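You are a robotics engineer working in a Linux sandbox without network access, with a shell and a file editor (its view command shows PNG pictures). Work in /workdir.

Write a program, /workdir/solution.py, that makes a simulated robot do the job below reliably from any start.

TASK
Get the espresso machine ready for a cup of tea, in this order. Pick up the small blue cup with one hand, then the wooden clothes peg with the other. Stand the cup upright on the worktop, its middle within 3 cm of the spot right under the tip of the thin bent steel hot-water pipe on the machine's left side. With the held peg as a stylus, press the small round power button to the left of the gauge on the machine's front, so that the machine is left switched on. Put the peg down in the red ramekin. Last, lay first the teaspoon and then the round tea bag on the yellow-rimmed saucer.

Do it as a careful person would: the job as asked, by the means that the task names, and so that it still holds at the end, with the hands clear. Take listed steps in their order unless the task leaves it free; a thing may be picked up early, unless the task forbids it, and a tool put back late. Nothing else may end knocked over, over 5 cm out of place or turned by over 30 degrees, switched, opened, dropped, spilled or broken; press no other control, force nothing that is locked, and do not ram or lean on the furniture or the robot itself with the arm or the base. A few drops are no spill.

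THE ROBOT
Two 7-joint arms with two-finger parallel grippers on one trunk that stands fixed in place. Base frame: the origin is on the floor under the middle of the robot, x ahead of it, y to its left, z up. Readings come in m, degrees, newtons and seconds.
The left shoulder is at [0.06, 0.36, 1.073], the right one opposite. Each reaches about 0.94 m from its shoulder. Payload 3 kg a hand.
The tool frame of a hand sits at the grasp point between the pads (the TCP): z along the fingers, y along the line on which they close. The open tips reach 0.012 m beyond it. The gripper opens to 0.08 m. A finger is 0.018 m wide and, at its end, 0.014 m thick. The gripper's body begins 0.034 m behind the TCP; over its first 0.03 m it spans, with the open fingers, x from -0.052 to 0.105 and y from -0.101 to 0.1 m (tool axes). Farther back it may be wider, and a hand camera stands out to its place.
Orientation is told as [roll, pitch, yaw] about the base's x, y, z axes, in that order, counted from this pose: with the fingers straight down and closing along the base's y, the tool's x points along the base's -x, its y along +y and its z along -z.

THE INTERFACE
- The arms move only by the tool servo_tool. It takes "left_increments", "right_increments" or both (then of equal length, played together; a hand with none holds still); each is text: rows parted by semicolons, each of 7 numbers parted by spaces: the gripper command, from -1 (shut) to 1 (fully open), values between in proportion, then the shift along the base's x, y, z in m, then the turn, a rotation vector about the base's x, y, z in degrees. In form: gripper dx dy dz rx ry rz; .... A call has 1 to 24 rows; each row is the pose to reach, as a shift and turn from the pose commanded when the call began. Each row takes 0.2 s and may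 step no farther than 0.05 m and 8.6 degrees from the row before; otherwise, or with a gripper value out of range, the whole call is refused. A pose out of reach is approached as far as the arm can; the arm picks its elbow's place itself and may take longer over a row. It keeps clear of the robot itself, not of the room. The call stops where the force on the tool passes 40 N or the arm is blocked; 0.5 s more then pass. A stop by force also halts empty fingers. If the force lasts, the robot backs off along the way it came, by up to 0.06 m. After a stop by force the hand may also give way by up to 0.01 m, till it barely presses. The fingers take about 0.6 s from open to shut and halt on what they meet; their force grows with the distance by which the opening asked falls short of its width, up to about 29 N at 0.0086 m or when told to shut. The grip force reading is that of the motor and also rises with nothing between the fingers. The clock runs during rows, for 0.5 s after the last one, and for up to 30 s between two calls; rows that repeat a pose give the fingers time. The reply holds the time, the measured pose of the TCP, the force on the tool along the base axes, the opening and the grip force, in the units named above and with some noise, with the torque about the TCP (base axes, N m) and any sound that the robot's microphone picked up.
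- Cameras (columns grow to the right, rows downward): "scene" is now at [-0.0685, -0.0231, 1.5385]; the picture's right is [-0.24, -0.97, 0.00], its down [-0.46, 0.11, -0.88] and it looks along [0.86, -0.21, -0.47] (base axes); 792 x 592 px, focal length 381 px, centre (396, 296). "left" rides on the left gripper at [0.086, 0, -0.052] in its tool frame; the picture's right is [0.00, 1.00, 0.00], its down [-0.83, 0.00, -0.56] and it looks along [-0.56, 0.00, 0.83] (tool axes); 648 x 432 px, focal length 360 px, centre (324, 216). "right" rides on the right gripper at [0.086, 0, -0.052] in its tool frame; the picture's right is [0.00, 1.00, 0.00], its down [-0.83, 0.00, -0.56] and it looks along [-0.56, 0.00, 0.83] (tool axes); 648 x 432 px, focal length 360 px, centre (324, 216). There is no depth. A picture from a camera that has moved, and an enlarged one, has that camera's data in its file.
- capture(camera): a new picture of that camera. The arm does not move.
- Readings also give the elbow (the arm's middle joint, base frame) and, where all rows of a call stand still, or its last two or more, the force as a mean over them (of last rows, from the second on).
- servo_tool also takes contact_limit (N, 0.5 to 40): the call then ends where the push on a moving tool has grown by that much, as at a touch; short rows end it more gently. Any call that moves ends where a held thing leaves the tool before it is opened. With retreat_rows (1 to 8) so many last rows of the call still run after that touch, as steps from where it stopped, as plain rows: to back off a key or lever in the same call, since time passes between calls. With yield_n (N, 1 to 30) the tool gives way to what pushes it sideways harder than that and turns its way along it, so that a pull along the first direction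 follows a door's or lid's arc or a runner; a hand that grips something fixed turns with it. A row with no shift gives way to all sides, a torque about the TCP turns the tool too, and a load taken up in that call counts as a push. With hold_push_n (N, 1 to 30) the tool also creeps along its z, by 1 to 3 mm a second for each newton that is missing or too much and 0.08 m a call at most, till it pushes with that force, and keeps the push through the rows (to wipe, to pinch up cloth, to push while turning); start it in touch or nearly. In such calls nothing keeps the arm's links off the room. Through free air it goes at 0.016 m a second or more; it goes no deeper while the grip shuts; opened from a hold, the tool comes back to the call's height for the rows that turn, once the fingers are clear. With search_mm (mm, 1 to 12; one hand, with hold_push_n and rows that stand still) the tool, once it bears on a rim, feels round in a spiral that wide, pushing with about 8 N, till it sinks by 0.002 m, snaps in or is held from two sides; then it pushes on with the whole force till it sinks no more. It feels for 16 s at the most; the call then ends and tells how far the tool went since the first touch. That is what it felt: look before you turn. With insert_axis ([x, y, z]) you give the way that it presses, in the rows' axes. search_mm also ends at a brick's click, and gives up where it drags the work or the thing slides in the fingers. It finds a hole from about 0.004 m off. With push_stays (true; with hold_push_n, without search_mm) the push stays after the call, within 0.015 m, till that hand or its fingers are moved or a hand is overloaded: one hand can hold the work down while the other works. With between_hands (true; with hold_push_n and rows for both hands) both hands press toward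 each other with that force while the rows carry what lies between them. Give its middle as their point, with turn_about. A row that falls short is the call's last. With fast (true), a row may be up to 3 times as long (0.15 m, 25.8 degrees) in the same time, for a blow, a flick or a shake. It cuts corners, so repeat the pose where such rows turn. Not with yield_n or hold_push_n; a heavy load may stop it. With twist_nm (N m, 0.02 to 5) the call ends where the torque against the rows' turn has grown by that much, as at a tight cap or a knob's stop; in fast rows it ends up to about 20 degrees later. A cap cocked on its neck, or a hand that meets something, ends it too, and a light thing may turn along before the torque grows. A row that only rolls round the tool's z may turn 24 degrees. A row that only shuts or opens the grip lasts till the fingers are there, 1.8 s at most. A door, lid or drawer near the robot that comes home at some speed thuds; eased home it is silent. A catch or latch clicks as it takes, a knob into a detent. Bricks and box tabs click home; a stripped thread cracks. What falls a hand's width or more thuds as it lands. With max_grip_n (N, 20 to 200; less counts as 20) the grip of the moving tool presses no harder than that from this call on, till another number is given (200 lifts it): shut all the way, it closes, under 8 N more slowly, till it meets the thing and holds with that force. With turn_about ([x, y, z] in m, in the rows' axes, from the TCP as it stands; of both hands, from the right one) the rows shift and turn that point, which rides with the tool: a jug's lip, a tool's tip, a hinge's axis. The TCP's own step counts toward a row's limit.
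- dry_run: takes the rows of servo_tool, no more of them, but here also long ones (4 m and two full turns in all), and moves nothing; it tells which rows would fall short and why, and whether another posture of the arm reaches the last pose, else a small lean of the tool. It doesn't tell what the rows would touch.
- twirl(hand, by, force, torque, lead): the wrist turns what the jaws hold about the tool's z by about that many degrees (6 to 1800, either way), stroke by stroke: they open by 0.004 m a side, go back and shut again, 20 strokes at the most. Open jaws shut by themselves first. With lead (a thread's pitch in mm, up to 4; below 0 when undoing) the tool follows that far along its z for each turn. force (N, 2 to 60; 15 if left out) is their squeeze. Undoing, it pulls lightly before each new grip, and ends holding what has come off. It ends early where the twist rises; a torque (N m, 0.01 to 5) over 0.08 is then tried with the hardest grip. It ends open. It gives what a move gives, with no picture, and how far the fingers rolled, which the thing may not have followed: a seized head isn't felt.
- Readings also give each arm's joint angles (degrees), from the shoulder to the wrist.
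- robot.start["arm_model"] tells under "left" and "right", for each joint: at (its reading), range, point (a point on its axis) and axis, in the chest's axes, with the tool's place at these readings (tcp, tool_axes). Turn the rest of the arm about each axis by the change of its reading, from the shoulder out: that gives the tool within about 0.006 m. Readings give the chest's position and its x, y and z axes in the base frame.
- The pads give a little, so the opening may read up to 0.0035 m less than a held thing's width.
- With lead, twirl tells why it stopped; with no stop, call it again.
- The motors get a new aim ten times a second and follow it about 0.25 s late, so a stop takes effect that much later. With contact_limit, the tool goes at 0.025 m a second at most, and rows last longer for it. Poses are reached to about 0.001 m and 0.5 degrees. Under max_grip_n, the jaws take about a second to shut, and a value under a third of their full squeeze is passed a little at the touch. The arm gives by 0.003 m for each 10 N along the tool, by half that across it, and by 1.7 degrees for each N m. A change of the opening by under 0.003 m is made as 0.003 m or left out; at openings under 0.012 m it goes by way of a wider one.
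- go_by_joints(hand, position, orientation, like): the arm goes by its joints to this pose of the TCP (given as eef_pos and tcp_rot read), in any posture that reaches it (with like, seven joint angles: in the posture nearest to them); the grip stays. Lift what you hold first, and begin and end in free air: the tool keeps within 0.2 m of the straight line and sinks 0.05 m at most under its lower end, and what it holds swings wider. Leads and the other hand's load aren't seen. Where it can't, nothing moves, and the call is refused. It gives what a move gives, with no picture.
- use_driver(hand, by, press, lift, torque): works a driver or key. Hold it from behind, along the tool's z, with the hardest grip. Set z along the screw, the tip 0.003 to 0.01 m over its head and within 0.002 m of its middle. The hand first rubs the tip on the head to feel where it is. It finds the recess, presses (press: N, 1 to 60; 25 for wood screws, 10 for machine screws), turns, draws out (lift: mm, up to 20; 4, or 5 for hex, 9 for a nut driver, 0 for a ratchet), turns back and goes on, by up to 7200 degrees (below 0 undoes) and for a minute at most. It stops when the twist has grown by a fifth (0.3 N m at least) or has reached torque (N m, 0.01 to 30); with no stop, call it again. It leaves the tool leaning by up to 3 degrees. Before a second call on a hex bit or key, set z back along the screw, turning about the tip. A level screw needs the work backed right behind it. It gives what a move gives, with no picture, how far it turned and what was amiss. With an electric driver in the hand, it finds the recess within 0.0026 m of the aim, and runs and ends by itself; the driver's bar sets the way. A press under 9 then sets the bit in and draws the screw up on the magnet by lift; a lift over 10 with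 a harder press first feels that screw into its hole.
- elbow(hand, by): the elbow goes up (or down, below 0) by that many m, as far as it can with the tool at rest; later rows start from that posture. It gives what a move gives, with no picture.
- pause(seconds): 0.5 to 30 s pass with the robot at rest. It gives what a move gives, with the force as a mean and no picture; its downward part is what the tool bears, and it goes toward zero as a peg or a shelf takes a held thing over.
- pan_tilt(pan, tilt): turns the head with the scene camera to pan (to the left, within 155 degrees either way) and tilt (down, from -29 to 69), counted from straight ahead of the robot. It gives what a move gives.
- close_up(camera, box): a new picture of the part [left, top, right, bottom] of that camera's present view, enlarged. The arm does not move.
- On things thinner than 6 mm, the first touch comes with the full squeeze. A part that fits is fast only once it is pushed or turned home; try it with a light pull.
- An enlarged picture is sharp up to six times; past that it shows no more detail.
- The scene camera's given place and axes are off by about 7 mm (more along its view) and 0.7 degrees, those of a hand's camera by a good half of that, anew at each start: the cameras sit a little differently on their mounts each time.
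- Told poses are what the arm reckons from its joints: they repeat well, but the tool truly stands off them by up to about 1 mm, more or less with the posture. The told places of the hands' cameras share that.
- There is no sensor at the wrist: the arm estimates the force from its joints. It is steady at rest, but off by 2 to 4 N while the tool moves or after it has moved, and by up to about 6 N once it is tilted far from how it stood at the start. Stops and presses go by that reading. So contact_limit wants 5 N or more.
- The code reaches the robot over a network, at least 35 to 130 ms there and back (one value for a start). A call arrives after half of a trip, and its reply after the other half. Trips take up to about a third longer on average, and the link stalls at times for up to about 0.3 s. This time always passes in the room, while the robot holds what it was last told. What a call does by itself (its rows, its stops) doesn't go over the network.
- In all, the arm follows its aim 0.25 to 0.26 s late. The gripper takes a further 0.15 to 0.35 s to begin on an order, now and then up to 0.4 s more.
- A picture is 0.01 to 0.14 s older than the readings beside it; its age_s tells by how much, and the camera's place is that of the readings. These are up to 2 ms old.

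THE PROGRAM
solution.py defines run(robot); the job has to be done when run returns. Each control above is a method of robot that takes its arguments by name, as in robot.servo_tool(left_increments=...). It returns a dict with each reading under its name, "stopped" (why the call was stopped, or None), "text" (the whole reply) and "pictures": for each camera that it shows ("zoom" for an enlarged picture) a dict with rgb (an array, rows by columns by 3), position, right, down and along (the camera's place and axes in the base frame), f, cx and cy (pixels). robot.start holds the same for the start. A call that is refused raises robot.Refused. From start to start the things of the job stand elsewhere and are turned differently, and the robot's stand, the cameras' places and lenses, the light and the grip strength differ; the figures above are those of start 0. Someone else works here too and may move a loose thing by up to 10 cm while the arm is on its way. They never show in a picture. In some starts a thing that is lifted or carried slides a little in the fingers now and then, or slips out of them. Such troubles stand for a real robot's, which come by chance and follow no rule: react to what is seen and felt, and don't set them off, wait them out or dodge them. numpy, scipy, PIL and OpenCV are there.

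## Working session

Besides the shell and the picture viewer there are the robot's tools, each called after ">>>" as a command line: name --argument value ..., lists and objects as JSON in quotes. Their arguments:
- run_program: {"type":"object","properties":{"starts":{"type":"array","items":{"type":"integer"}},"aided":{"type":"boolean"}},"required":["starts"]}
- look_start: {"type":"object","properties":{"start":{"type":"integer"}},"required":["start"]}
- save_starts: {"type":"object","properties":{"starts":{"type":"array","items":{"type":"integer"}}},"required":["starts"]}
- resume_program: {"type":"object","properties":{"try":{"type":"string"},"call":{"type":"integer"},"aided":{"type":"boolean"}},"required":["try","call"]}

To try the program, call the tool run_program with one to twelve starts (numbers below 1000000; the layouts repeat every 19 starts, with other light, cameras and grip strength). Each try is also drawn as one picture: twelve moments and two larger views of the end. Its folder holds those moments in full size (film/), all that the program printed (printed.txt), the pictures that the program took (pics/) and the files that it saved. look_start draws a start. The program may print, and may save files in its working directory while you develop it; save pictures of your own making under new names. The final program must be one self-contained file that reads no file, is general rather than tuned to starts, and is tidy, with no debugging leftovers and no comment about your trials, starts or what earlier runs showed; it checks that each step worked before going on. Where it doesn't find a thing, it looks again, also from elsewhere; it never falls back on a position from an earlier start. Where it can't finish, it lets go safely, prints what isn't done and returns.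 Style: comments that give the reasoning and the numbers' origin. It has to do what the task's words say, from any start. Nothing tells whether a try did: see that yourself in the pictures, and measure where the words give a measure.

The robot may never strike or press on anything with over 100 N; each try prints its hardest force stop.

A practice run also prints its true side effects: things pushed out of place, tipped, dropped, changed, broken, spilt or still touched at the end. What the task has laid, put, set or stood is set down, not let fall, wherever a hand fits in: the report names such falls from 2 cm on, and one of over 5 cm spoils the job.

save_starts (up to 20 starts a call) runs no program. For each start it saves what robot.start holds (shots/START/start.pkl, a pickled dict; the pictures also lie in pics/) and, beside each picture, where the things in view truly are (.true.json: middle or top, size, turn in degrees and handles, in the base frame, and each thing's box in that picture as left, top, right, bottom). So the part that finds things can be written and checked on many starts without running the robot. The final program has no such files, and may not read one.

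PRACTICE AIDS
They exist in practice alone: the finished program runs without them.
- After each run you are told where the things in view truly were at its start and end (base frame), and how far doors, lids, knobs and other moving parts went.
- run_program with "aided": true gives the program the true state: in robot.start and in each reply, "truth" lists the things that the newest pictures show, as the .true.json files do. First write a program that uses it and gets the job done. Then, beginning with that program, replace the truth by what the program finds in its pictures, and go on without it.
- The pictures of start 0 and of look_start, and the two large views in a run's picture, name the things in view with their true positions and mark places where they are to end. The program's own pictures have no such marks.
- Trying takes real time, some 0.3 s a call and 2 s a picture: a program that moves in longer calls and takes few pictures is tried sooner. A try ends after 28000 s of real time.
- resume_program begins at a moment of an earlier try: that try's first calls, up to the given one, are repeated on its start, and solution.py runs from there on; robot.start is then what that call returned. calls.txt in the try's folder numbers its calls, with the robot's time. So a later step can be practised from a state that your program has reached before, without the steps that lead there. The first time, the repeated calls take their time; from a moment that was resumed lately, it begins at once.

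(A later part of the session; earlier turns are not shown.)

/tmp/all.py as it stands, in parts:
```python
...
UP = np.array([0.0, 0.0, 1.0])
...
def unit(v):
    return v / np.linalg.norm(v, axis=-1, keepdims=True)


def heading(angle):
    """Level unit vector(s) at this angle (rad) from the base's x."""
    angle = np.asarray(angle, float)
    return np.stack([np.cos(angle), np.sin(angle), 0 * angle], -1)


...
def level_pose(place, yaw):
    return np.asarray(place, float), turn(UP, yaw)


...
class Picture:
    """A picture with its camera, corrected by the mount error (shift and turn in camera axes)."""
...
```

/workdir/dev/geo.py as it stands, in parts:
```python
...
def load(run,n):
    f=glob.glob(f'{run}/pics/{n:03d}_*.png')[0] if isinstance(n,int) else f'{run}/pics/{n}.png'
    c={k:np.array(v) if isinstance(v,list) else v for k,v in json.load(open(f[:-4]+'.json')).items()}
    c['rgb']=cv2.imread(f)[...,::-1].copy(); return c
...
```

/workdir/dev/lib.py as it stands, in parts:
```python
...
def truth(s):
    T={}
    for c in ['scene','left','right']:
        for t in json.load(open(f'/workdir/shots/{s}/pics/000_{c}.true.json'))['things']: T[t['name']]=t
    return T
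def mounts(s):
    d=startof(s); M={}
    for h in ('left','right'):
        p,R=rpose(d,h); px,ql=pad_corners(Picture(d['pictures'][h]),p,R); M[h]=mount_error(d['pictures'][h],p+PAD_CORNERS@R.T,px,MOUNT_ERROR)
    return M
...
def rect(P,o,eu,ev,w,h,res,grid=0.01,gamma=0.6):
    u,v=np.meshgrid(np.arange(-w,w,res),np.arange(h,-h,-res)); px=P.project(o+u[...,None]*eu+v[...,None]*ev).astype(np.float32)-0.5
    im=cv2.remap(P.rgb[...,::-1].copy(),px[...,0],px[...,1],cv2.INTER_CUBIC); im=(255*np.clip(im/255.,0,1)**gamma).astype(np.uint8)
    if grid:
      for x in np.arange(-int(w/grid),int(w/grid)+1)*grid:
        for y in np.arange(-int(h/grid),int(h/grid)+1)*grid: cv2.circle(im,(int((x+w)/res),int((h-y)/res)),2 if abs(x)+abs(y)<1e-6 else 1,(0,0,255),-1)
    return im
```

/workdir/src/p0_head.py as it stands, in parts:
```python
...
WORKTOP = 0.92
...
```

```bash
cd /workdir; cat src/p7_job.py dev/stub.py dev/lib.py dev/build.sh
```

```text
# ---------------------------------------------------------------- the job

PARKED = np.radians([0, -50, 0, 120, 0, 110, 0])    # folded beside the head, far from the worktop
GUARD = 8       # N: a push that ends a close approach; the force reading itself strays by up to 4
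TRIES = 5


class Hands:
    """Moves both arms through the room."""

    def __init__(self, robot):
        self.rig = Rig(robot)
        self.left, self.right = Arm(self.rig, "left"), Arm(self.rig, "right")
        self.rng = np.random.default_rng(0)
        self.room = None

    def other(self, arm):
        return self.left if arm is self.right else self.right

    def space(self, arm, postures=None):
        """The room with the other arm in it, as it stands or in all the given postures."""
        return Space(arm.chain, self.room.blocks(), self.other(arm).spheres(postures))

    def check(self, stopped=None):
        """After a move: the loads must still be in the fingers, and nothing was in the way."""
        for arm in (self.left, self.right):
            if arm.load and not arm.holds():
                name, arm.load = arm.load, None
                self.lost[name] = compose(arm.pose, arm.hold)[0]
                raise Setback(f"the {name} slipped out of the fingers")
        if stopped:
            raise Setback(f"a move was stopped: {stopped}")

    def risk(self, arm, q):
        if not arm.load:
            return np.zeros(len(q))
        return self.room.risk(compose(arm.chain.pose(q), arm.hold)[0]) * (3 if arm.load == "cup" else 1)

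    def go(self, arm, goal):
        if np.abs(goal - arm.q).max() < 0.02:
            return
        way = route(self.space(arm), arm.q, goal, arm.extra(), lambda q: self.risk(arm, q), self.rng)
        if way is None:
            raise Setback(f"the {arm.side} arm finds no free way")
        for posture in way:
            for q in hops(arm.chain, arm.q, posture):
                self.check(arm.hop(q))

    def park(self, arm):
        """The last joint stays as it is: that saves turning it."""
        if np.abs(arm.q - PARKED)[:6].max() > 0.15:
            self.go(arm, np.r_[PARKED[:6], np.clip(arm.q[6], -1.5, 1.5)])

    def give_way(self, arm, postures):
        """Takes an arm out of the way of the other's postures. A load stays over the worktop."""
        space = self.space(arm, postures)
        if space.gap_to_other(*arm.spheres())[0] > 0.02:
            return
        if not arm.load:
            return self.park(arm)
        room, axes = self.room, compose(arm.pose, arm.hold)[1]

        def propose(x, y, z, yaw, roll, pitch):
            thing = np.stack([x, y, z], -1), turn(UP, yaw) @ turn(np.stack([roll, pitch, 0 * roll], -1), 1.0) @ axes
            return [(Leg([compose(thing, undo(arm.hold))], arm.extra()), 0.3 * room.risk(thing[0]))]
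        tip = (-0.05, 0.05) if arm.load == "cup" else (-1, 1)
        bounds = [(room.front - 0.05, room.front + 0.35), (room.hob, room.wall), (WORKTOP + 0.02, WORKTOP + 0.35),
                  ANY_WAY, tip, tip]
        self.go(arm, self.plan(arm, space, propose, [bounds], "make room", least=0.012).postures[0])

    def plan(self, arm, space, propose, bounds, purpose, **options):
        for _ in range(3):
            plan = search(space, arm.q, propose, bounds, self.rng, **options)
            if plan:
                return plan
        raise Setback(f"the {arm.side} arm finds no way to {purpose}")

    def approach(self, arm, propose, bounds, purpose, look):
        """Goes to where a leg begins and calls look() there, since things may have been moved.
        Returns the leg as fitted to what was seen."""
        for _ in range(4):
            plan = self.plan(arm, Space(arm.chain, self.room.blocks()), propose, bounds, purpose)
            self.give_way(self.other(arm), np.r_[np.linspace(arm.q, plan.postures[-1], 8), plan.postures])
            if not arm.load:
                arm.grip(max(arm.asked, plan.leg.opening))
            self.go(arm, plan.postures[-1])
            look(plan)
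            leg = subset(propose(*column(plan.choice))[0][0], [0])
            q, off = arm.chain.solve(*leg.poses[0], plan.postures[:1], 8)
            _, gap, freedom, miss = Space(arm.chain, self.room.blocks()).follow(q, leg)
            leg = subset(leg, 0)
            if (gap[0] > 0.001 and freedom[0] > 0 and np.maximum(off, miss)[0] < 0.001
                    and len(between(arm.pose, leg.poses[-1])) < 3):
                return leg
        raise Setback(f"things keep moving as the {arm.side} hand comes to {purpose}")

    def enter(self, arm, poses):
        """Follows poses, given last to first, gently. Returns whether a touch ended it early."""
        for pose in poses[::-1]:
            if arm.line(pose, contact_limit=GUARD):
                self.check()
                return True
            self.check()
        return False

    def leave(self, arm, poses):
        for pose in poses:
            self.check(arm.line(pose, 0.015))


class Job(Hands):
    """The steps of the task. Each can be begun anew after a setback."""

    def __init__(self, robot):
        super().__init__(robot)
        self.lost = {}

    def aim(self, arm, target, distances, elevations, azimuths=(-1.0, 1.6), cost=None, postures=None):
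        """Brings a hand's camera to look at the target, with nothing in between."""
        sight = balls(*[(CAMERA_AT + d * CAMERA_AXES @ [0, -0.1, 1], 0.015) for d in np.arange(0.04, distances[0] - 0.07, 0.03)])

        def propose(azimuth, elevation, away, roll):
            along = heading(azimuth) * column(np.cos(elevation)) - UP * column(np.sin(elevation))
            # The target sits a little above the picture's middle, away from the fingers.
            camera = turn(along, roll) @ tool_axes(along, heading(azimuth)) @ turn([1, 0, 0], -0.1)
            R = camera @ CAMERA_AXES.T
            p = target - column(away) * along - R @ CAMERA_AT
            return [(Leg([(p, R)], np.r_[sight, arm.extra()]), 3 * away + (cost(along) if cost else 0))]
        bounds = [[azimuths, elevations, distances, ANY_WAY]]
        self.go(arm, self.plan(arm, self.space(arm, postures), propose, bounds, "get a view", least=0.012).postures[0])

    def take(self, arm, name, *uses):
        """Picks a thing up with a grip that suits the motions which are to follow."""
        if arm.load == name:
            return
        motions = [GRIPS[name], *uses]
        cuts = np.cumsum([len(motion.bounds) for motion in motions])

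        def propose(*choice):
            grip = motions[0](self.room, *choice[:cuts[0]])
            return [grip] + [use(self.room, grip[0].hold, *choice[first:last]) for use, first, last in zip(uses, cuts, cuts[1:])]

        def look(plan):
            arm.grip(plan.leg.opening)
            self.confirm(arm, name)
        self.locate(name)
        leg = self.approach(arm, propose, [m.bounds for m in motions], f"take the {name}", look)
        blocked = self.enter(arm, leg.poses)
        if blocked and np.linalg.norm(arm.pose[0] - leg.poses[0][0]) > 0.003:
            self.leave(arm, leg.poses[1:])
            del self.room.things[name]
            raise Setback(f"the fingers met something on their way to the {name}")
        self.snap(arm, "grasp")
        arm.grip(0.0)
        arm.load, arm.hold = name, leg.hold
        del self.room.things[name]
        if not arm.holds():
            arm.load = None
            arm.grip(leg.opening)
            self.leave(arm, leg.poses[1:])
            raise Setback(f"the fingers missed the {name}")
        self.leave(arm, shifted(arm.pose, 0.02 * UP)[1:])
        self.snap(arm, "lifted")

    def bring(self, arm, motion, purpose, look):
        return self.approach(arm, lambda *choice: [motion(self.room, arm.hold, *choice)], [motion.bounds], purpose, look)

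    def put(self, arm, motion, look, beyond=0.0):
        """Sets the load down: it may go beyond its place by that much to find the ground."""
        name = arm.load
        leg = self.bring(arm, motion, f"put the {name} down", look)
        p, R = leg.poses[0]
        if self.enter(arm, [(p - beyond * UP, R), *leg.poses[1:]]) and np.linalg.norm(arm.pose[0] - p) > 0.015:
            self.leave(arm, leg.poses[1:])
            raise Setback(f"the {name} met something on its way down")
        self.snap(arm, "down")
        self.room.things[name], arm.load = compose(arm.pose, arm.hold), None
        arm.grip(leg.opening)
        self.leave(arm, leg.poses[1:])

    def look_round(self):
        self.park(self.left)
        room = self.room
        self.aim(self.right, np.array([room.front + 0.26, room.wall - 0.36, PANEL_HEIGHT + 0.02]), (0.22, 0.3), (0.15, 0.4), (0.55, 0.9))
        self.see_machine(self.right)

    def take_cup(self):
        self.take(self.right, "cup", stand_cup)

    def take_peg(self):
        self.take_cup()
        self.take(self.left, "peg", press_button, stow_peg)

    def place_cup(self):
        self.take_cup()
        self.put(self.right, stand_cup, lambda plan: self.snap(self.right, "cup at spot"), beyond=0.003)
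        self.confirm(self.right, "cup")
        self.park(self.right)

    def switch_on(self):
        left, right, room = self.left, self.right, self.room
        self.take(left, "peg", press_button, stow_peg)

        def look(plan):
            inward, closing = room.machine[1][:, 1], left.pose[1][:, 1]
            self.aim(right, placed(room.machine, BUTTON[None])[0] - 0.01 * inward, (0.24, 0.4), (-0.1, 0.8),
                     bearing(inward) + np.array([-0.8, 0.8]), postures=plan.postures,
                     cost=lambda along: 6 * (np.maximum(0.75 - along @ inward, 0) + np.maximum(0.5 - np.abs(along @ closing), 0)))
            self.see_machine(right)
            self.see_peg()
        leg = self.bring(left, press_button, "press the button", look)
        self.leave(left, leg.poses[1:])
        inward = room.machine[1][:, 1]
        p, R = leg.poses[0]
        rest = np.array(self.rig.readings["left_ft_force"])
        for depth in np.arange(-0.006, 0.0141, 0.002):
            stopped = left.line((p + depth * inward, R), 0.005, contact_limit=15)
            push = (rest - self.rig.readings["left_ft_force"]) @ inward
            print("PRESS", round(depth + 0.004, 3), stopped, round(push, 1), ((left.pose[0] - p) @ inward + 0.004).round(4), self.rig.readings.get("heard"), self.rig.readings["left_moment"])
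            if "click" in self.rig.readings["text"] or push > 28:
                break
        self.leave(left, leg.poses[1:])
        self.see_machine(right)
        self.see_peg()

    def put_peg_away(self):
        left, right, room = self.left, self.right, self.room
        self.take(left, "peg", stow_peg)
        self.locate("ramekin")

        def look(plan):
            self.aim(right, room.things["ramekin"][0] + 0.06 * UP, (0.26, 0.42), (0.5, 1.4), ANY_WAY, postures=plan.postures)
            self.confirm(right, "ramekin")
            self.see_peg()
        self.put(left, stow_peg, look)
        self.snap(right, "peg in ramekin")
        self.park(left)

    def lay(self, name, motion):
        self.locate("saucer")
        self.take(self.right, name, motion)
        self.put(self.right, motion, lambda plan: self.confirm(self.right, "saucer"))
        self.confirm(self.right, name)

    def finish(self):
        room = self.room
        self.aim(self.right, np.array([room.front + 0.16, (room.wall + room.hob) / 2, WORKTOP]), (0.42, 0.5), (1.1, 1.5), ANY_WAY)
        self.snap(self.right, "end")
        self.park(self.right)

    def recover(self):
        for arm in (self.left, self.right):
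            if not arm.load:
                try:
                    self.snap(arm, "recover")
                    self.park(arm)
                except Setback as setback:
                    print(setback)

    def run(self):
        self.begin()
        steps = [("look round", self.look_round), ("take cup", self.take_cup), ("take peg", self.take_peg),
                 ("stand cup", self.place_cup), ("switch on", self.switch_on), ("peg away", self.put_peg_away),
                 ("spoon", lambda: self.lay("spoon", lay_spoon)), ("bag", lambda: self.lay("tea bag", lay_bag)),
                 ("finish", self.finish)]
        for name, step in steps:
            print("STEP", name, self.rig.readings["time_s"])
            for _ in range(TRIES):
                try:
                    step()
                    break
                except Setback as setback:
                    print(f"SETBACK {name}: {setback}", self.rig.readings["text"][-200:])
                    self.recover()
            else:
                print("NOT DONE", name)
                return


def run(robot):
    Job(robot).run()

# ================= development stub: truth instead of detectors
import pickle, time
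NAMES = {"cup": "espresso cup", "peg": "dolly peg", "spoon": "teaspoon", "tea bag": "tea bag", "saucer": "saucer", "ramekin": "ramekin"}
def true_pose(name, t):
    c = np.array(t["centre"]); yaw = np.radians(t.get("yaw", 0))
    if name == "peg": return level_pose(c, yaw + np.pi / 2)
    if name == "cup": c = c - 0.0195 * heading(yaw)
    z = t["foot_top_z"][0] if "foot_top_z" in t else max(WORKTOP, t["top_z"] - 0.011)
    return level_pose([c[0], c[1], z], yaw)
def truth_of(reply):
    t = reply["truth"]
    if isinstance(t, dict): t = t.get("things", t)
    return {x["name"]: x for x in t}
class Aided(Job):
    count = 0
    def absorb(self, reply):
        T = truth_of(reply); self.T = T
        for name, full in NAMES.items():
            if full in T and name not in (self.left.load, self.right.load):
                new = true_pose(name, T[full]); old = self.room.things.get(name)
                if old is not None and np.linalg.norm((old[0] - new[0])[:2]) > 0.004: print("   moved", Aided.count + 1, name, old[0].round(3), new[0].round(3), T[full].get("tilt"))
                self.room.things[name] = new
    def begin(self):
        T = truth_of(self.rig.readings)
        self.off = off = np.array(T["hot water spout spot"]["top"]) - [0.777, 0.066, 0.92]
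        self.room = Room(0.495 + off[0], 0.235 + off[1], -0.318 + off[1])
        self.absorb(self.rig.readings)
    def snap(self, arm, tag, box=None):
        reply = self.rig.call("capture", camera=arm.side) if box is None else self.rig.call("close_up", camera=arm.side, box=box)
        self.absorb(reply)
        shot = reply["pictures"][arm.side if box is None else "zoom"]
        if SAVE:
            Aided.count += 1
            pickle.dump(dict(tag=tag, side=arm.side, shot=shot, truth=self.T, readings={k: v for k, v in self.rig.readings.items() if k not in ("pictures", "truth")},
                             loads={a.side: (a.load, a.hold) for a in (self.left, self.right)}), open(f"snap{Aided.count:02d}.pkl", "wb"))
            for a in (self.left, self.right):
                t = self.T.get(NAMES.get(a.load))
                if t and a.load != "tea bag":
                    c = placed(compose(a.pose, a.hold), np.array([{"cup": [0.0195, 0, 0.029], "peg": [0, 0, 0], "spoon": [0, 0, 0.007]}[a.load]], float))[0]
                    d = (np.array(t["centre"]) - c) @ a.pose[1]
                    if np.linalg.norm(d) > 0.0025: print("   SLID", Aided.count, tag, a.load, "tool mm", (1000 * d).round(1), t.get("tilt"), "open", a.opening)
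        return shot
    def locate(self, name):
        if name not in self.room.things:
            arm = self.right if not self.right.load else self.left
            self.aim(arm, np.r_[self.lost.get(name, np.array([0.65, -0.05]))[:2], WORKTOP], (0.3, 0.45), (0.9, 1.5), ANY_WAY)
            self.snap(arm, "locate " + name)
            if name not in self.room.things: raise Setback("not found " + name)
    def confirm(self, arm, name): self.snap(arm, "confirm " + name)
    def see_machine(self, arm):
        self.room.machine = level_pose(np.array([0.8575, -0.05, 1.203]) + self.off, np.radians(-38))
        shot = self.snap(arm, "machine")
        u, v = Picture(shot).project(placed(self.room.machine, BUTTON[None])[0]); h = 0.11 * shot["f"] / np.linalg.norm(shot["position"] - self.room.machine[0])
        self.snap(arm, "machine zoom", [int(max(0, u - 1.5 * h)), int(max(0, v - h)), int(min(648, u + 1.5 * h)), int(min(432, v + h))])
    def see_peg(self): self.snap(self.left, "peg own")
    def plan(self, arm, space, propose, bounds, purpose, **o):
        t = time.time(); plan = super().plan(arm, space, propose, bounds, purpose, **o)
        gap = space.follow(plan.postures[:1], plan.leg._replace(poses=[(p[None], R[None]) for p, R in plan.poses]))[1]
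        if "view" not in purpose: print("  plan", arm.side, purpose, plan.choice.round(3), "gap %.4f" % gap[0], "q", np.degrees(plan.postures[0]).round(), "%.1fs" % (time.time() - t))
        return plan
    def check(self, stopped=None):
        if stopped: print("   stopped:", stopped)
        super().check(stopped)
SAVE = True
def run(robot):
    np.set_printoptions(suppress=True, linewidth=200)
    Aided(robot).run()
import sys,pickle,json,glob,time
src=''.join(open(f).read()+'\n\n' for f in sorted(glob.glob('/workdir/src/p*.py')))
open('/tmp/lib_all.py','w').write(src); exec(compile(src,'/tmp/lib_all.py','exec'))
np.set_printoptions(suppress=True,linewidth=200,precision=4)
def rpose(r,h): return np.array(r[h+'_eef_pos']),Rotation.from_euler('xyz',r[h+'_tcp_rot'],degrees=True).as_matrix()@HOME
def loadpic(path):
    c={k:np.array(v) if isinstance(v,list) else v for k,v in json.load(open(path[:-4]+'.json')).items()}
    c['rgb']=cv2.imread(path)[...,::-1].copy(); return c
def startof(s): return pickle.load(open(f'/workdir/shots/{s}/start.pkl','rb'))
def truth(s):
    T={}
    for c in ['scene','left','right']:
        for t in json.load(open(f'/workdir/shots/{s}/pics/000_{c}.true.json'))['things']: T[t['name']]=t
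    return T
def mounts(s):
    d=startof(s); M={}
    for h in ('left','right'):
        p,R=rpose(d,h); px,ql=pad_corners(Picture(d['pictures'][h]),p,R); M[h]=mount_error(d['pictures'][h],p+PAD_CORNERS@R.T,px,MOUNT_ERROR)
    return M
def snap(r,n): return pickle.load(open(glob.glob(f'/workdir/runs/{r:03d}_*')[0]+f'/snap{n:02d}.pkl','rb'))
def rect(P,o,eu,ev,w,h,res,grid=0.01,gamma=0.6):
    u,v=np.meshgrid(np.arange(-w,w,res),np.arange(h,-h,-res)); px=P.project(o+u[...,None]*eu+v[...,None]*ev).astype(np.float32)-0.5
    im=cv2.remap(P.rgb[...,::-1].copy(),px[...,0],px[...,1],cv2.INTER_CUBIC); im=(255*np.clip(im/255.,0,1)**gamma).astype(np.uint8)
    if grid:
      for x in np.arange(-int(w/grid),int(w/grid)+1)*grid:
        for y in np.arange(-int(h/grid),int(h/grid)+1)*grid: cv2.circle(im,(int((x+w)/res),int((h-y)/res)),2 if abs(x)+abs(y)<1e-6 else 1,(0,0,255),-1)
    return im
#!/bin/sh
cd /workdir; python3 - "$@" <<'P'
import glob,sys
s='\n\n'.join(open(f).read() for f in sorted(glob.glob('src/p*.py')))
for f in sys.argv[1:]: s+=open(f).read()
open('solution.py','w').write(s)
P
```

```bash
cd /workdir; ls runs runs/007_start0 runs/008_start16; cat runs/008_start16/printed.txt | cut -c1-330; cat runs/008_start16/calls.txt | tail -40 | cut -c1-250
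```

```text
runs:
002_start0
003_start0
004_start0
005_start6
007_start0
008_start16
008_start17
008_start2
008_start22
008_start28
008_start4

runs/007_start0:
calls.txt
film
film.png
pics
printed.txt
snap01.pkl
snap02.pkl
snap03.pkl
snap04.pkl
snap05.pkl
snap06.pkl
snap07.pkl
snap08.pkl
snap09.pkl
snap10.pkl
snap11.pkl
snap12.pkl
snap13.pkl
snap14.pkl
snap15.pkl
snap16.pkl
snap17.pkl
snap18.pkl
snap19.pkl
snap20.pkl
snap21.pkl
snap22.pkl
snap23.pkl
snap24.pkl
snap25.pkl
snap26.pkl
snap27.pkl
snap28.pkl
snap29.pkl
snap30.pkl
snap31.pkl
snap32.pkl
snap33.pkl
snap34.pkl
solution.py

runs/008_start16:
calls.txt
film
film.png
pics
printed.txt
snap01.pkl
snap02.pkl
snap03.pkl
snap04.pkl
snap05.pkl
snap06.pkl
snap07.pkl
snap08.pkl
snap09.pkl
snap10.pkl
snap11.pkl
snap12.pkl
snap13.pkl
snap14.pkl
snap15.pkl
snap16.pkl
snap17.pkl
snap18.pkl
snap19.pkl
snap20.pkl
snap21.pkl
snap22.pkl
snap23.pkl
snap24.pkl
snap25.pkl
snap26.pkl
snap27.pkl
snap28.pkl
snap29.pkl
snap30.pkl
snap31.pkl
snap32.pkl
snap33.pkl
snap34.pkl
snap35.pkl
solution.py
STEP look round 0.0
STEP take cup 4.6
  plan right take the cup [-0.204  0.387  0.052 -0.476  0.999  0.406  0.007  0.431] gap 0.0064 q [  11.   20.   11.  117. -119.   36.  -44.] 1.7s
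STEP take peg 18.3
  plan left take the peg [ 1.     0.022 -0.014  0.041  0.001 -0.667 -0.017 -0.048 -1.257  2.897  0.67   0.061] gap 0.0267 q [ 40.  27. -19. 103.  14.  52. -32.] 4.3s
STEP stand cup 37.1
  plan right put the cup down [0.386 0.008 0.584] gap 0.0115 q [  14.   44.   19.   82. -133.   14.  -55.] 0.8s
  plan left make room [ 0.632  0.111  1.174 -1.406  0.059 -0.066] gap 0.0411 q [  51.   10.  -29.   91.    6.   78. -105.] 0.6s
STEP switch on 60.7
  plan left press the button [-0.067  0.012 -1.355] gap 0.0247 q [  58.   37.  -30.   72.  107.    7. -180.] 0.5s
PRESS -0.002 None 1.5 -0.0024 None [-0.28, -0.11, 0.14]
PRESS 0.0 None 1.2 -0.0 None [-0.27, -0.03, -0.15]
PRESS 0.002 None 3.1 0.0015 click [-0.32, 0.02, -0.12]
STEP peg away 74.6
  plan left put the peg down [ 1.491  0.639 -0.039] gap 0.0082 q [  63.   39.  -42.   92.   71.   62. -102.] 0.7s
STEP spoon 94.7
  plan right take the spoon [ 0.006 -0.221  0.24  -0.     0.669  2.711  1.   ] gap 0.0095 q [  16.   31.   -8.   98.  -17.   43. -158.] 1.5s
  plan right put the spoon down [0.911 0.679] gap 0.0385 q [ 16.  15.  -2. 113.   3.  70. -41.] 0.7s
SETBACK spoon: the spoon slipped out of the fingers , 108.5, 3.0, 79.0, -41.0]
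right_elbow: [0.1961, -0.3231, 1.368]
chest position: [0.0002, 0.0, 1.073]
chest axes: [[1.0, 0.0, -0.0001], [0.0, 1.0, 0.0], [0.0001, 0.0, 1.0]]
head pan, tilt: [0.2, 35.6]
SETBACK spoon: the right arm finds no way to take the spoon 0.3, 110.1, -40.5]
right_elbow: [-0.1289, -0.365, 1.3391]
chest position: [0.0001, 0.0, 1.073]
chest axes: [[1.0, -0.0001, -0.0001], [0.0001, 1.0, 0.0], [0.0001, 0.0, 1.0]]
head pan, tilt: [0.2, 35.6]
   moved 27 spoon [ 0.569 -0.229  0.991] [ 0.288 -0.366  1.287] 84
  plan right take the spoon [ 0.006 -0.119  0.008 -0.     0.333  0.855  0.464] gap 0.0289 q [  5. -49.  -1. 125.  -4. 110. -29.] 1.6s
   moved 29 spoon [ 0.288 -0.366  1.287] [ 0.242 -0.511  0.   ] 0
SETBACK spoon: the right arm finds no way to take the spoon 0.9, 107.1, -3.8, 119.8, -29.4]
right_elbow: [-0.0842, -0.3739, 1.3662]
chest position: [0.0002, 0.0, 1.073]
chest axes: [[1.0, 0.0, 0.0], [0.0, 1.0, 0.0], [0.0, 0.0, 1.0]]
head pan, tilt: [0.2, 35.6]
SETBACK spoon: the right arm finds no way to take the spoon .3, 110.1, -29.1]
right_elbow: [-0.1279, -0.3631, 1.3401]
chest position: [0.0002, 0.0, 1.073]
chest axes: [[1.0, -0.0001, -0.0001], [0.0001, 1.0, 0.0], [0.0001, 0.0, 1.0]]
head pan, tilt: [0.2, 35.6]
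SETBACK spoon: the right arm finds no way to take the spoon .3, 110.1, -29.1]
right_elbow: [-0.1279, -0.3631, 1.3401]
chest position: [0.0002, 0.0, 1.073]
chest axes: [[1.0, -0.0001, -0.0001], [0.0001, 1.0, 0.0], [0.0001, 0.0, 1.0]]
head pan, tilt: [0.2, 35.6]
NOT DONE spoon
56 79.3 s go_by_joints
57 81.1 s go_by_joints
58 81.2 s capture
59 81.2 s capture
60 82.0 s servo_tool
61 84.9 s servo_tool
62 84.9 s capture
63 86.7 s servo_tool
64 88.0 s servo_tool
65 88.1 s capture
66 91.9 s go_by_joints
67 93.4 s go_by_joints
68 94.7 s go_by_joints
69 98.4 s go_by_joints
70 100.3 s servo_tool
71 100.3 s capture
72 101.1 s servo_tool
73 103.9 s servo_tool
74 105.4 s servo_tool
75 105.4 s capture
76 107.2 s servo_tool
77 108.2 s servo_tool
78 108.2 s capture
79 111.1 s go_by_joints
80 113.3 s go_by_joints
81 113.3 s capture
82 113.4 s capture
83 116.2 s go_by_joints
84 125.8 s capture
85 125.8 s capture
86 129.0 s servo_tool
87 130.3 s go_by_joints
88 130.3 s capture
89 136.7 s capture
90 136.7 s capture
91 137.9 s go_by_joints
92 144.2 s capture
93 144.3 s capture
94 150.5 s capture
95 150.6 s capture
```

View /workdir/start0/pics/000_right.png

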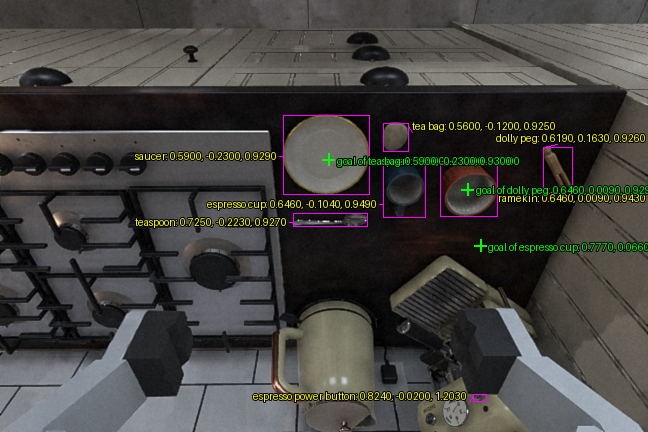

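View /workdir/start0/pics/000_scene.png

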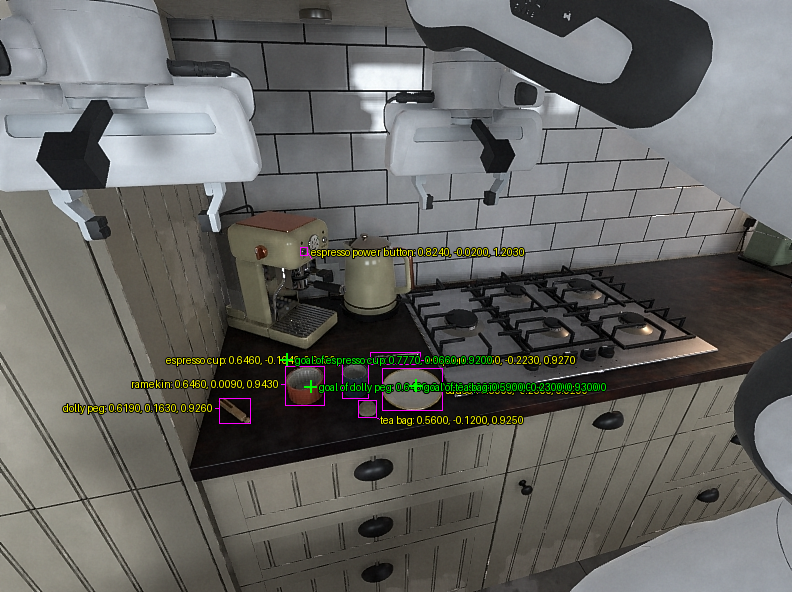

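```bash
cd /workdir/dev; cat > sn.py <<'E'
# python3 sn.py RUNDIR cols scale n...
from lib import *
run=sys.argv[1]; cols=int(sys.argv[2]); sc=float(sys.argv[3]); ims=[]
for n in sys.argv[4:]:
    d=pickle.load(open(f'/workdir/runs/{run}/snap{int(n):02d}.pkl','rb'))
    im=np.asarray(d['shot']['rgb'])[...,::-1].copy(); im=(255*(im/255.)**0.7).astype(np.uint8)
    im=cv2.resize(im,(int(648*sc),int(432*sc)),interpolation=cv2.INTER_AREA)
    cv2.putText(im,f"{n} {d['tag']} {d['side']} {d['readings'][d['side']+'_opening']}",(4,14),0,0.45,(0,255,255),1); ims.append(im)
while len(ims)%cols: ims.append(0*ims[0])
cv2.imwrite('m1.png',np.vstack([np.hstack(ims[i:i+cols]) for i in range(0,len(ims),cols)]))
E
python3 sn.py 008_start16 3 0.8 22 23 24 25 26 27; python3 - <<'E'
import pickle
for n in range(21,29):
    d=pickle.load(open(f'/workdir/runs/008_start16/snap{n:02d}.pkl','rb')); r=d['readings']
    print(n,d['tag'],r['right_opening'],r['right_grip_force'],r['stopped'],r['right_eef_pos'],r['right_tcp_rot'],d['truth'].get('teaspoon'))
E
```

```text
21 peg in ramekin 0.08 0.0 None [0.712, -0.2244, 1.1253] [-40.4, -18.9, 159.7] {'name': 'teaspoon', 'centre': [0.766, -0.287, 0.927], 'size': [0.14, 0.029, 0.014], 'yaw': 177.0, 'tilt': 0, 'foot_top_z': [0.92, 0.934], 'handles': [[0.785, -0.288, 0.927]]}
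22 confirm spoon 0.0238 0.0 None [0.7472, -0.2718, 1.0182] [14.1, 12.1, -179.8] {'name': 'teaspoon', 'centre': [0.766, -0.287, 0.927], 'size': [0.14, 0.029, 0.014], 'yaw': 177.0, 'tilt': 0, 'foot_top_z': [0.92, 0.934], 'handles': [[0.785, -0.288, 0.927]]}
23 grasp 0.0238 0.0 None [0.758, -0.2846, 0.9414] [13.6, 12.0, -179.9] {'name': 'teaspoon', 'centre': [0.766, -0.287, 0.927], 'size': [0.14, 0.029, 0.014], 'yaw': 177.0, 'tilt': 0, 'foot_top_z': [0.92, 0.934], 'handles': [[0.785, -0.288, 0.927]]}
24 lifted 0.0016 32.3 None [0.7584, -0.2854, 0.9613] [13.6, 12.0, -179.9] {'name': 'teaspoon', 'centre': [0.767, -0.287, 0.948], 'size': [0.14, 0.029, 0.014], 'yaw': 168.0, 'tilt': 75, 'foot_top_z': [0.928, 0.969], 'handles': [[0.786, -0.291, 0.947]]}
25 recover 0.001 31.8 None [0.5758, -0.2216, 1.0269] [13.8, 12.5, 55.3] {'name': 'teaspoon', 'centre': [0.569, -0.229, 1.011], 'size': [0.14, 0.029, 0.014], 'yaw': 43.0, 'tilt': 71, 'foot_top_z': [0.991, 1.031], 'handles': [[0.555, -0.243, 1.01]]}
26 recover 0.001 31.8 None [0.5758, -0.2216, 1.0269] [13.8, 12.5, 55.3] {'name': 'teaspoon', 'centre': [0.569, -0.229, 1.011], 'size': [0.14, 0.029, 0.014], 'yaw': 43.0, 'tilt': 71, 'foot_top_z': [0.991, 1.031], 'handles': [[0.555, -0.243, 1.01]]}
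27 recover 0.001 32.4 None [0.2913, -0.36, 1.341] [0.2, 0.0, 41.1] {'name': 'teaspoon', 'centre': [0.288, -0.366, 1.323], 'size': [0.14, 0.029, 0.014], 'yaw': 32.0, 'tilt': 84, 'foot_top_z': [1.287, 1.36], 'handles': [[0.273, -0.376, 1.317]]}
28 recover 0.001 32.4 None [0.2913, -0.36, 1.341] [0.2, 0.0, 41.1] {'name': 'teaspoon', 'centre': [0.288, -0.366, 1.323], 'size': [0.14, 0.029, 0.014], 'yaw': 32.0, 'tilt': 84, 'foot_top_z': [1.287, 1.36], 'handles': [[0.273, -0.376, 1.317]]}
```

View /workdir/dev/m1.png

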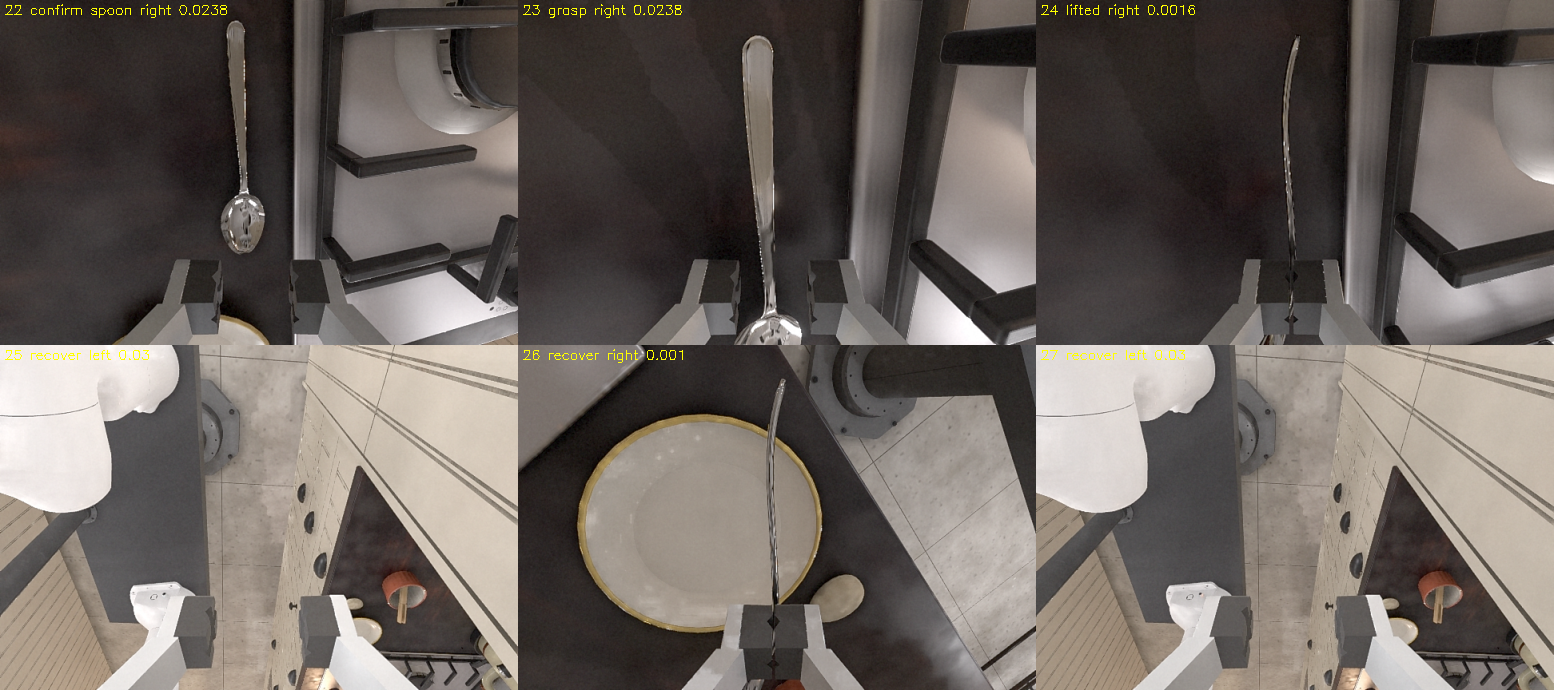

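```bash
cd /workdir/dev; python3 sn.py 008_start2 4 0.6 1 2 3 4 5 6 7 8 9 10 11 12 13 14 15 16; cp m1.png m2.png; python3 sn.py 008_start2 4 0.6 17 18 19 20 21 22 23 24 25 26 27 28 29 30 31 32
```

```text
(no output)
```

View /workdir/dev/m2.png

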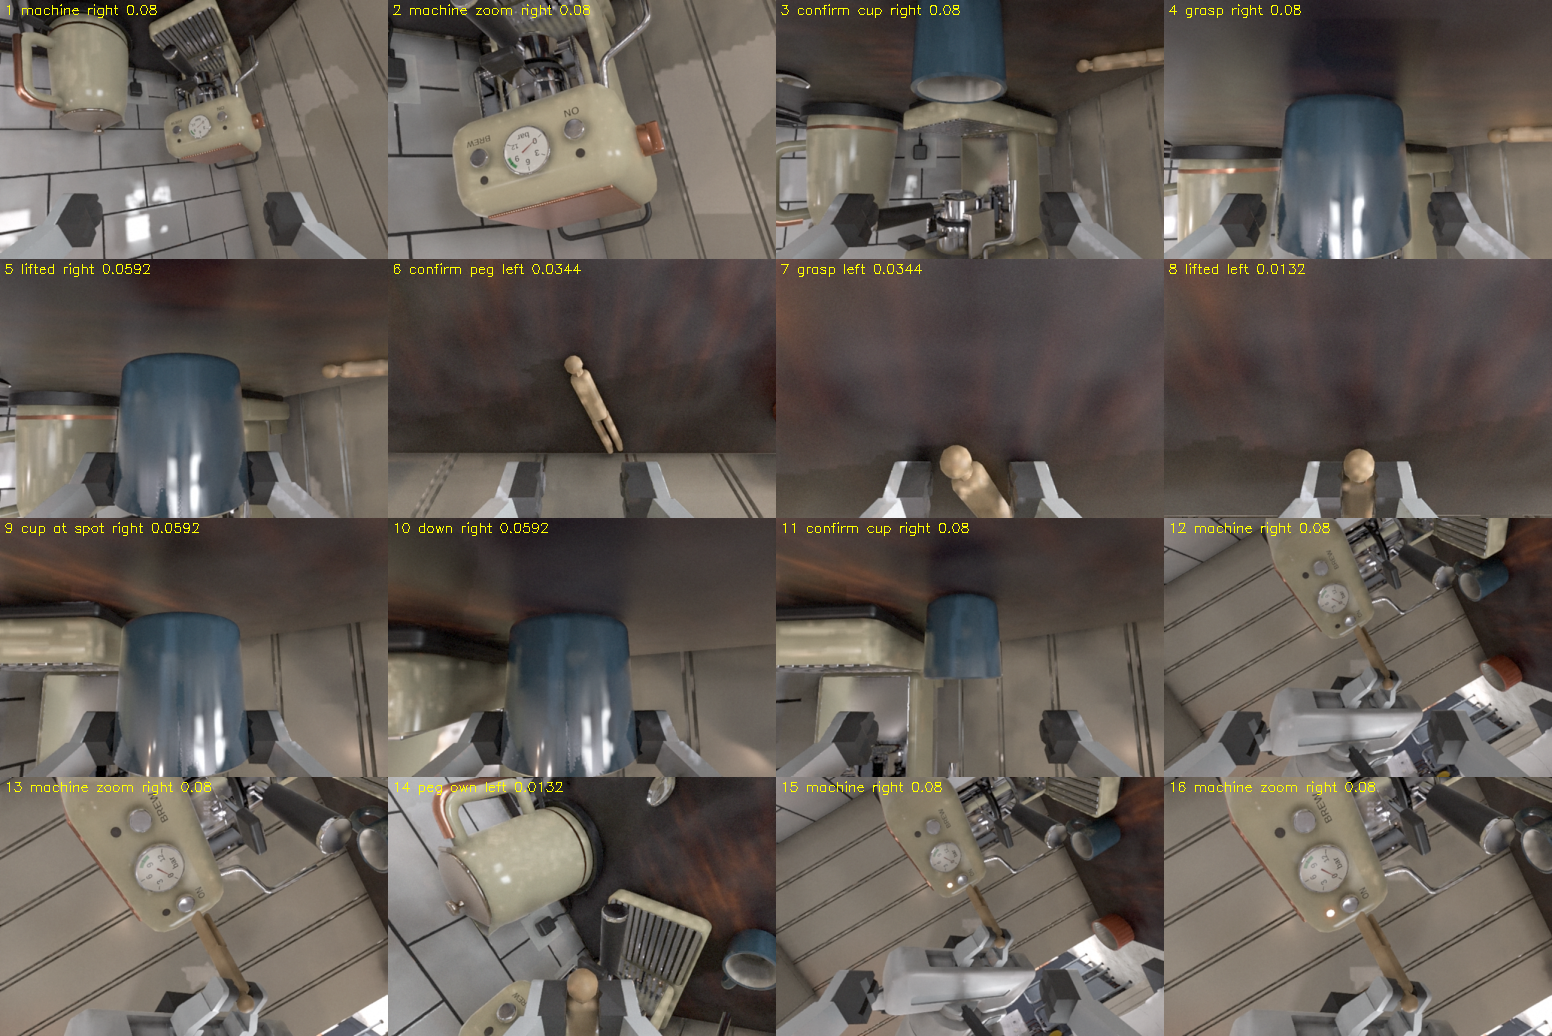

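View /workdir/dev/m1.png

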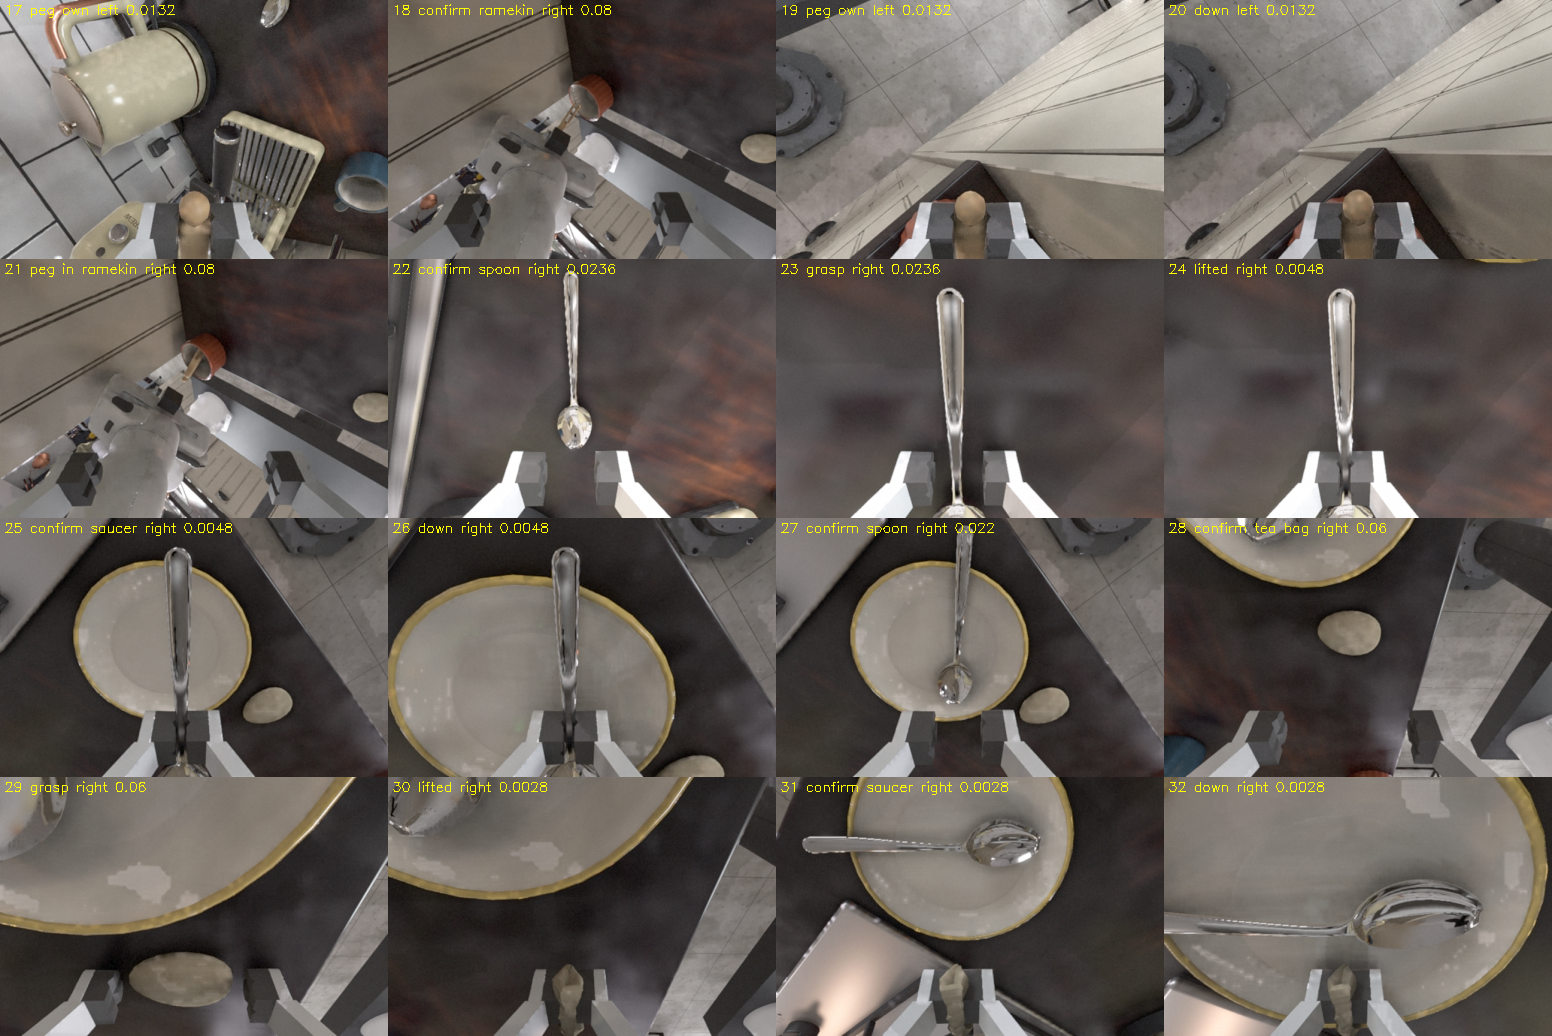

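```bash
cd /workdir/dev; cat >> lib.py <<'E'
def sn(run,n): return pickle.load(open(f'/workdir/runs/{run}/snap{int(n):02d}.pkl','rb'))
def offset(s): return np.array(truth(s%19)["hot water spout spot"]["top"])-[0.777,0.066,0.92]
def true_machine(s): return level_pose(np.array([0.8575,-0.05,1.203])+offset(s),np.radians(-38))
NAMES = {"cup": "espresso cup", "peg": "dolly peg", "spoon": "teaspoon", "tea bag": "tea bag", "saucer": "saucer", "ramekin": "ramekin"}
def true_pose(name, t):
    c = np.array(t["centre"]); yaw = np.radians(t.get("yaw", 0))
    if name == "peg": return level_pose(c, yaw + np.pi / 2)
    if name == "cup": c = c - 0.0195 * heading(yaw)
    z = t["foot_top_z"][0] if "foot_top_z" in t else max(WORKTOP, t["top_z"] - 0.011)
    return level_pose([c[0], c[1], z], yaw)
E
cat > t10.py <<'E'
from lib import *
M=mounts(2); ims=[]
def R_(n,name,side=False,w=0.065,run='008_start2',M=M,z=0.006):
    d=sn(run,n); P=Picture(d['shot'],M[d['side']]); t=d['truth'][NAMES[name]]; p,A=true_pose(name,t); print(n,name,t)
    if side:
        a=unit(np.cross(UP,p-P.position)); return rect(P,p+UP*0.03,-a,UP,w,w,w/190)
    return rect(P,np.r_[p[:2],p[2]+(z if name!='peg' else 0)],A[:,0],A[:,1],w,w,w/190)
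ims=[R_(11,'cup',True),R_(3,'cup',True),R_(18,'ramekin',True),R_(6,'peg'),R_(28,'tea bag'),R_(22,'spoon',w=0.08),R_(25,'saucer',w=0.08,z=0.019),R_(14,'cup',z=0.058)]
ims=[cv2.resize(i,(380,380)) for i in ims]
cv2.imwrite('m1.png',np.vstack([np.hstack(ims[:4]),np.hstack(ims[4:])]))
d=sn('008_start2',1); P=Picture(d['shot'],M['right']); o,A=true_machine(2); print(P.position-o,(P.position-o)@A)
a=rect(P,o-0.12*UP,A[:,0],UP,0.17,0.19,0.0005,0.02)
b=rect(P,o-0.245*UP+0.06*A[:,1],A[:,0],A[:,1],0.17,0.19,0.0005,0.02)
cv2.imwrite('m2.png',np.hstack([a,b]))
E
python3 t10.py
```

```text
11 cup {'name': 'espresso cup', 'centre': [0.779, 0.117, 0.949], 'size': [0.097, 0.058, 0.058], 'yaw': 41.0, 'tilt': 0, 'foot_top_z': [0.92, 0.978], 'handles': [[0.81, 0.145, 0.953]]}
3 cup {'name': 'espresso cup', 'centre': [0.684, 0.041, 0.949], 'size': [0.097, 0.058, 0.058], 'yaw': 0.0, 'tilt': 0, 'foot_top_z': [0.92, 0.978], 'handles': [[0.725, 0.041, 0.953]]}
18 ramekin {'name': 'ramekin', 'centre': [0.527, 0.203, 0.943], 'size': [0.084, 0.084, 0.045], 'yaw': -85.0, 'tilt': 0, 'foot_top_z': [0.92, 0.965]}
6 peg {'name': 'dolly peg', 'centre': [0.713, 0.214, 0.926], 'size': [0.014, 0.102, 0.012], 'yaw': -157.0, 'tilt': 0, 'foot_top_z': [0.92, 0.932]}
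28 tea bag {'name': 'tea bag', 'centre': [0.56, -0.07, 0.925], 'corners': [[0.553, -0.051, 0.926], [0.537, -0.074, 0.926], [0.568, -0.087, 0.925], [0.582, -0.064, 0.925]], 'top_z': 0.931}
22 spoon {'name': 'teaspoon', 'centre': [0.748, -0.168, 0.927], 'size': [0.14, 0.029, 0.014], 'yaw': 26.0, 'tilt': 0, 'foot_top_z': [0.92, 0.934], 'handles': [[0.731, -0.177, 0.927]]}
25 saucer {'name': 'saucer', 'centre': [0.59, -0.18, 0.929], 'size': [0.14, 0.14, 0.019], 'yaw': 0.0, 'tilt': 0, 'foot_top_z': [0.92, 0.939]}
14 cup {'name': 'espresso cup', 'centre': [0.779, 0.117, 0.949], 'size': [0.097, 0.058, 0.058], 'yaw': 41.0, 'tilt': 0, 'foot_top_z': [0.92, 0.978], 'handles': [[0.81, 0.145, 0.953]]}
[-0.3116 -0.1983  0.1228] [-0.1235 -0.3481  0.1228]
```

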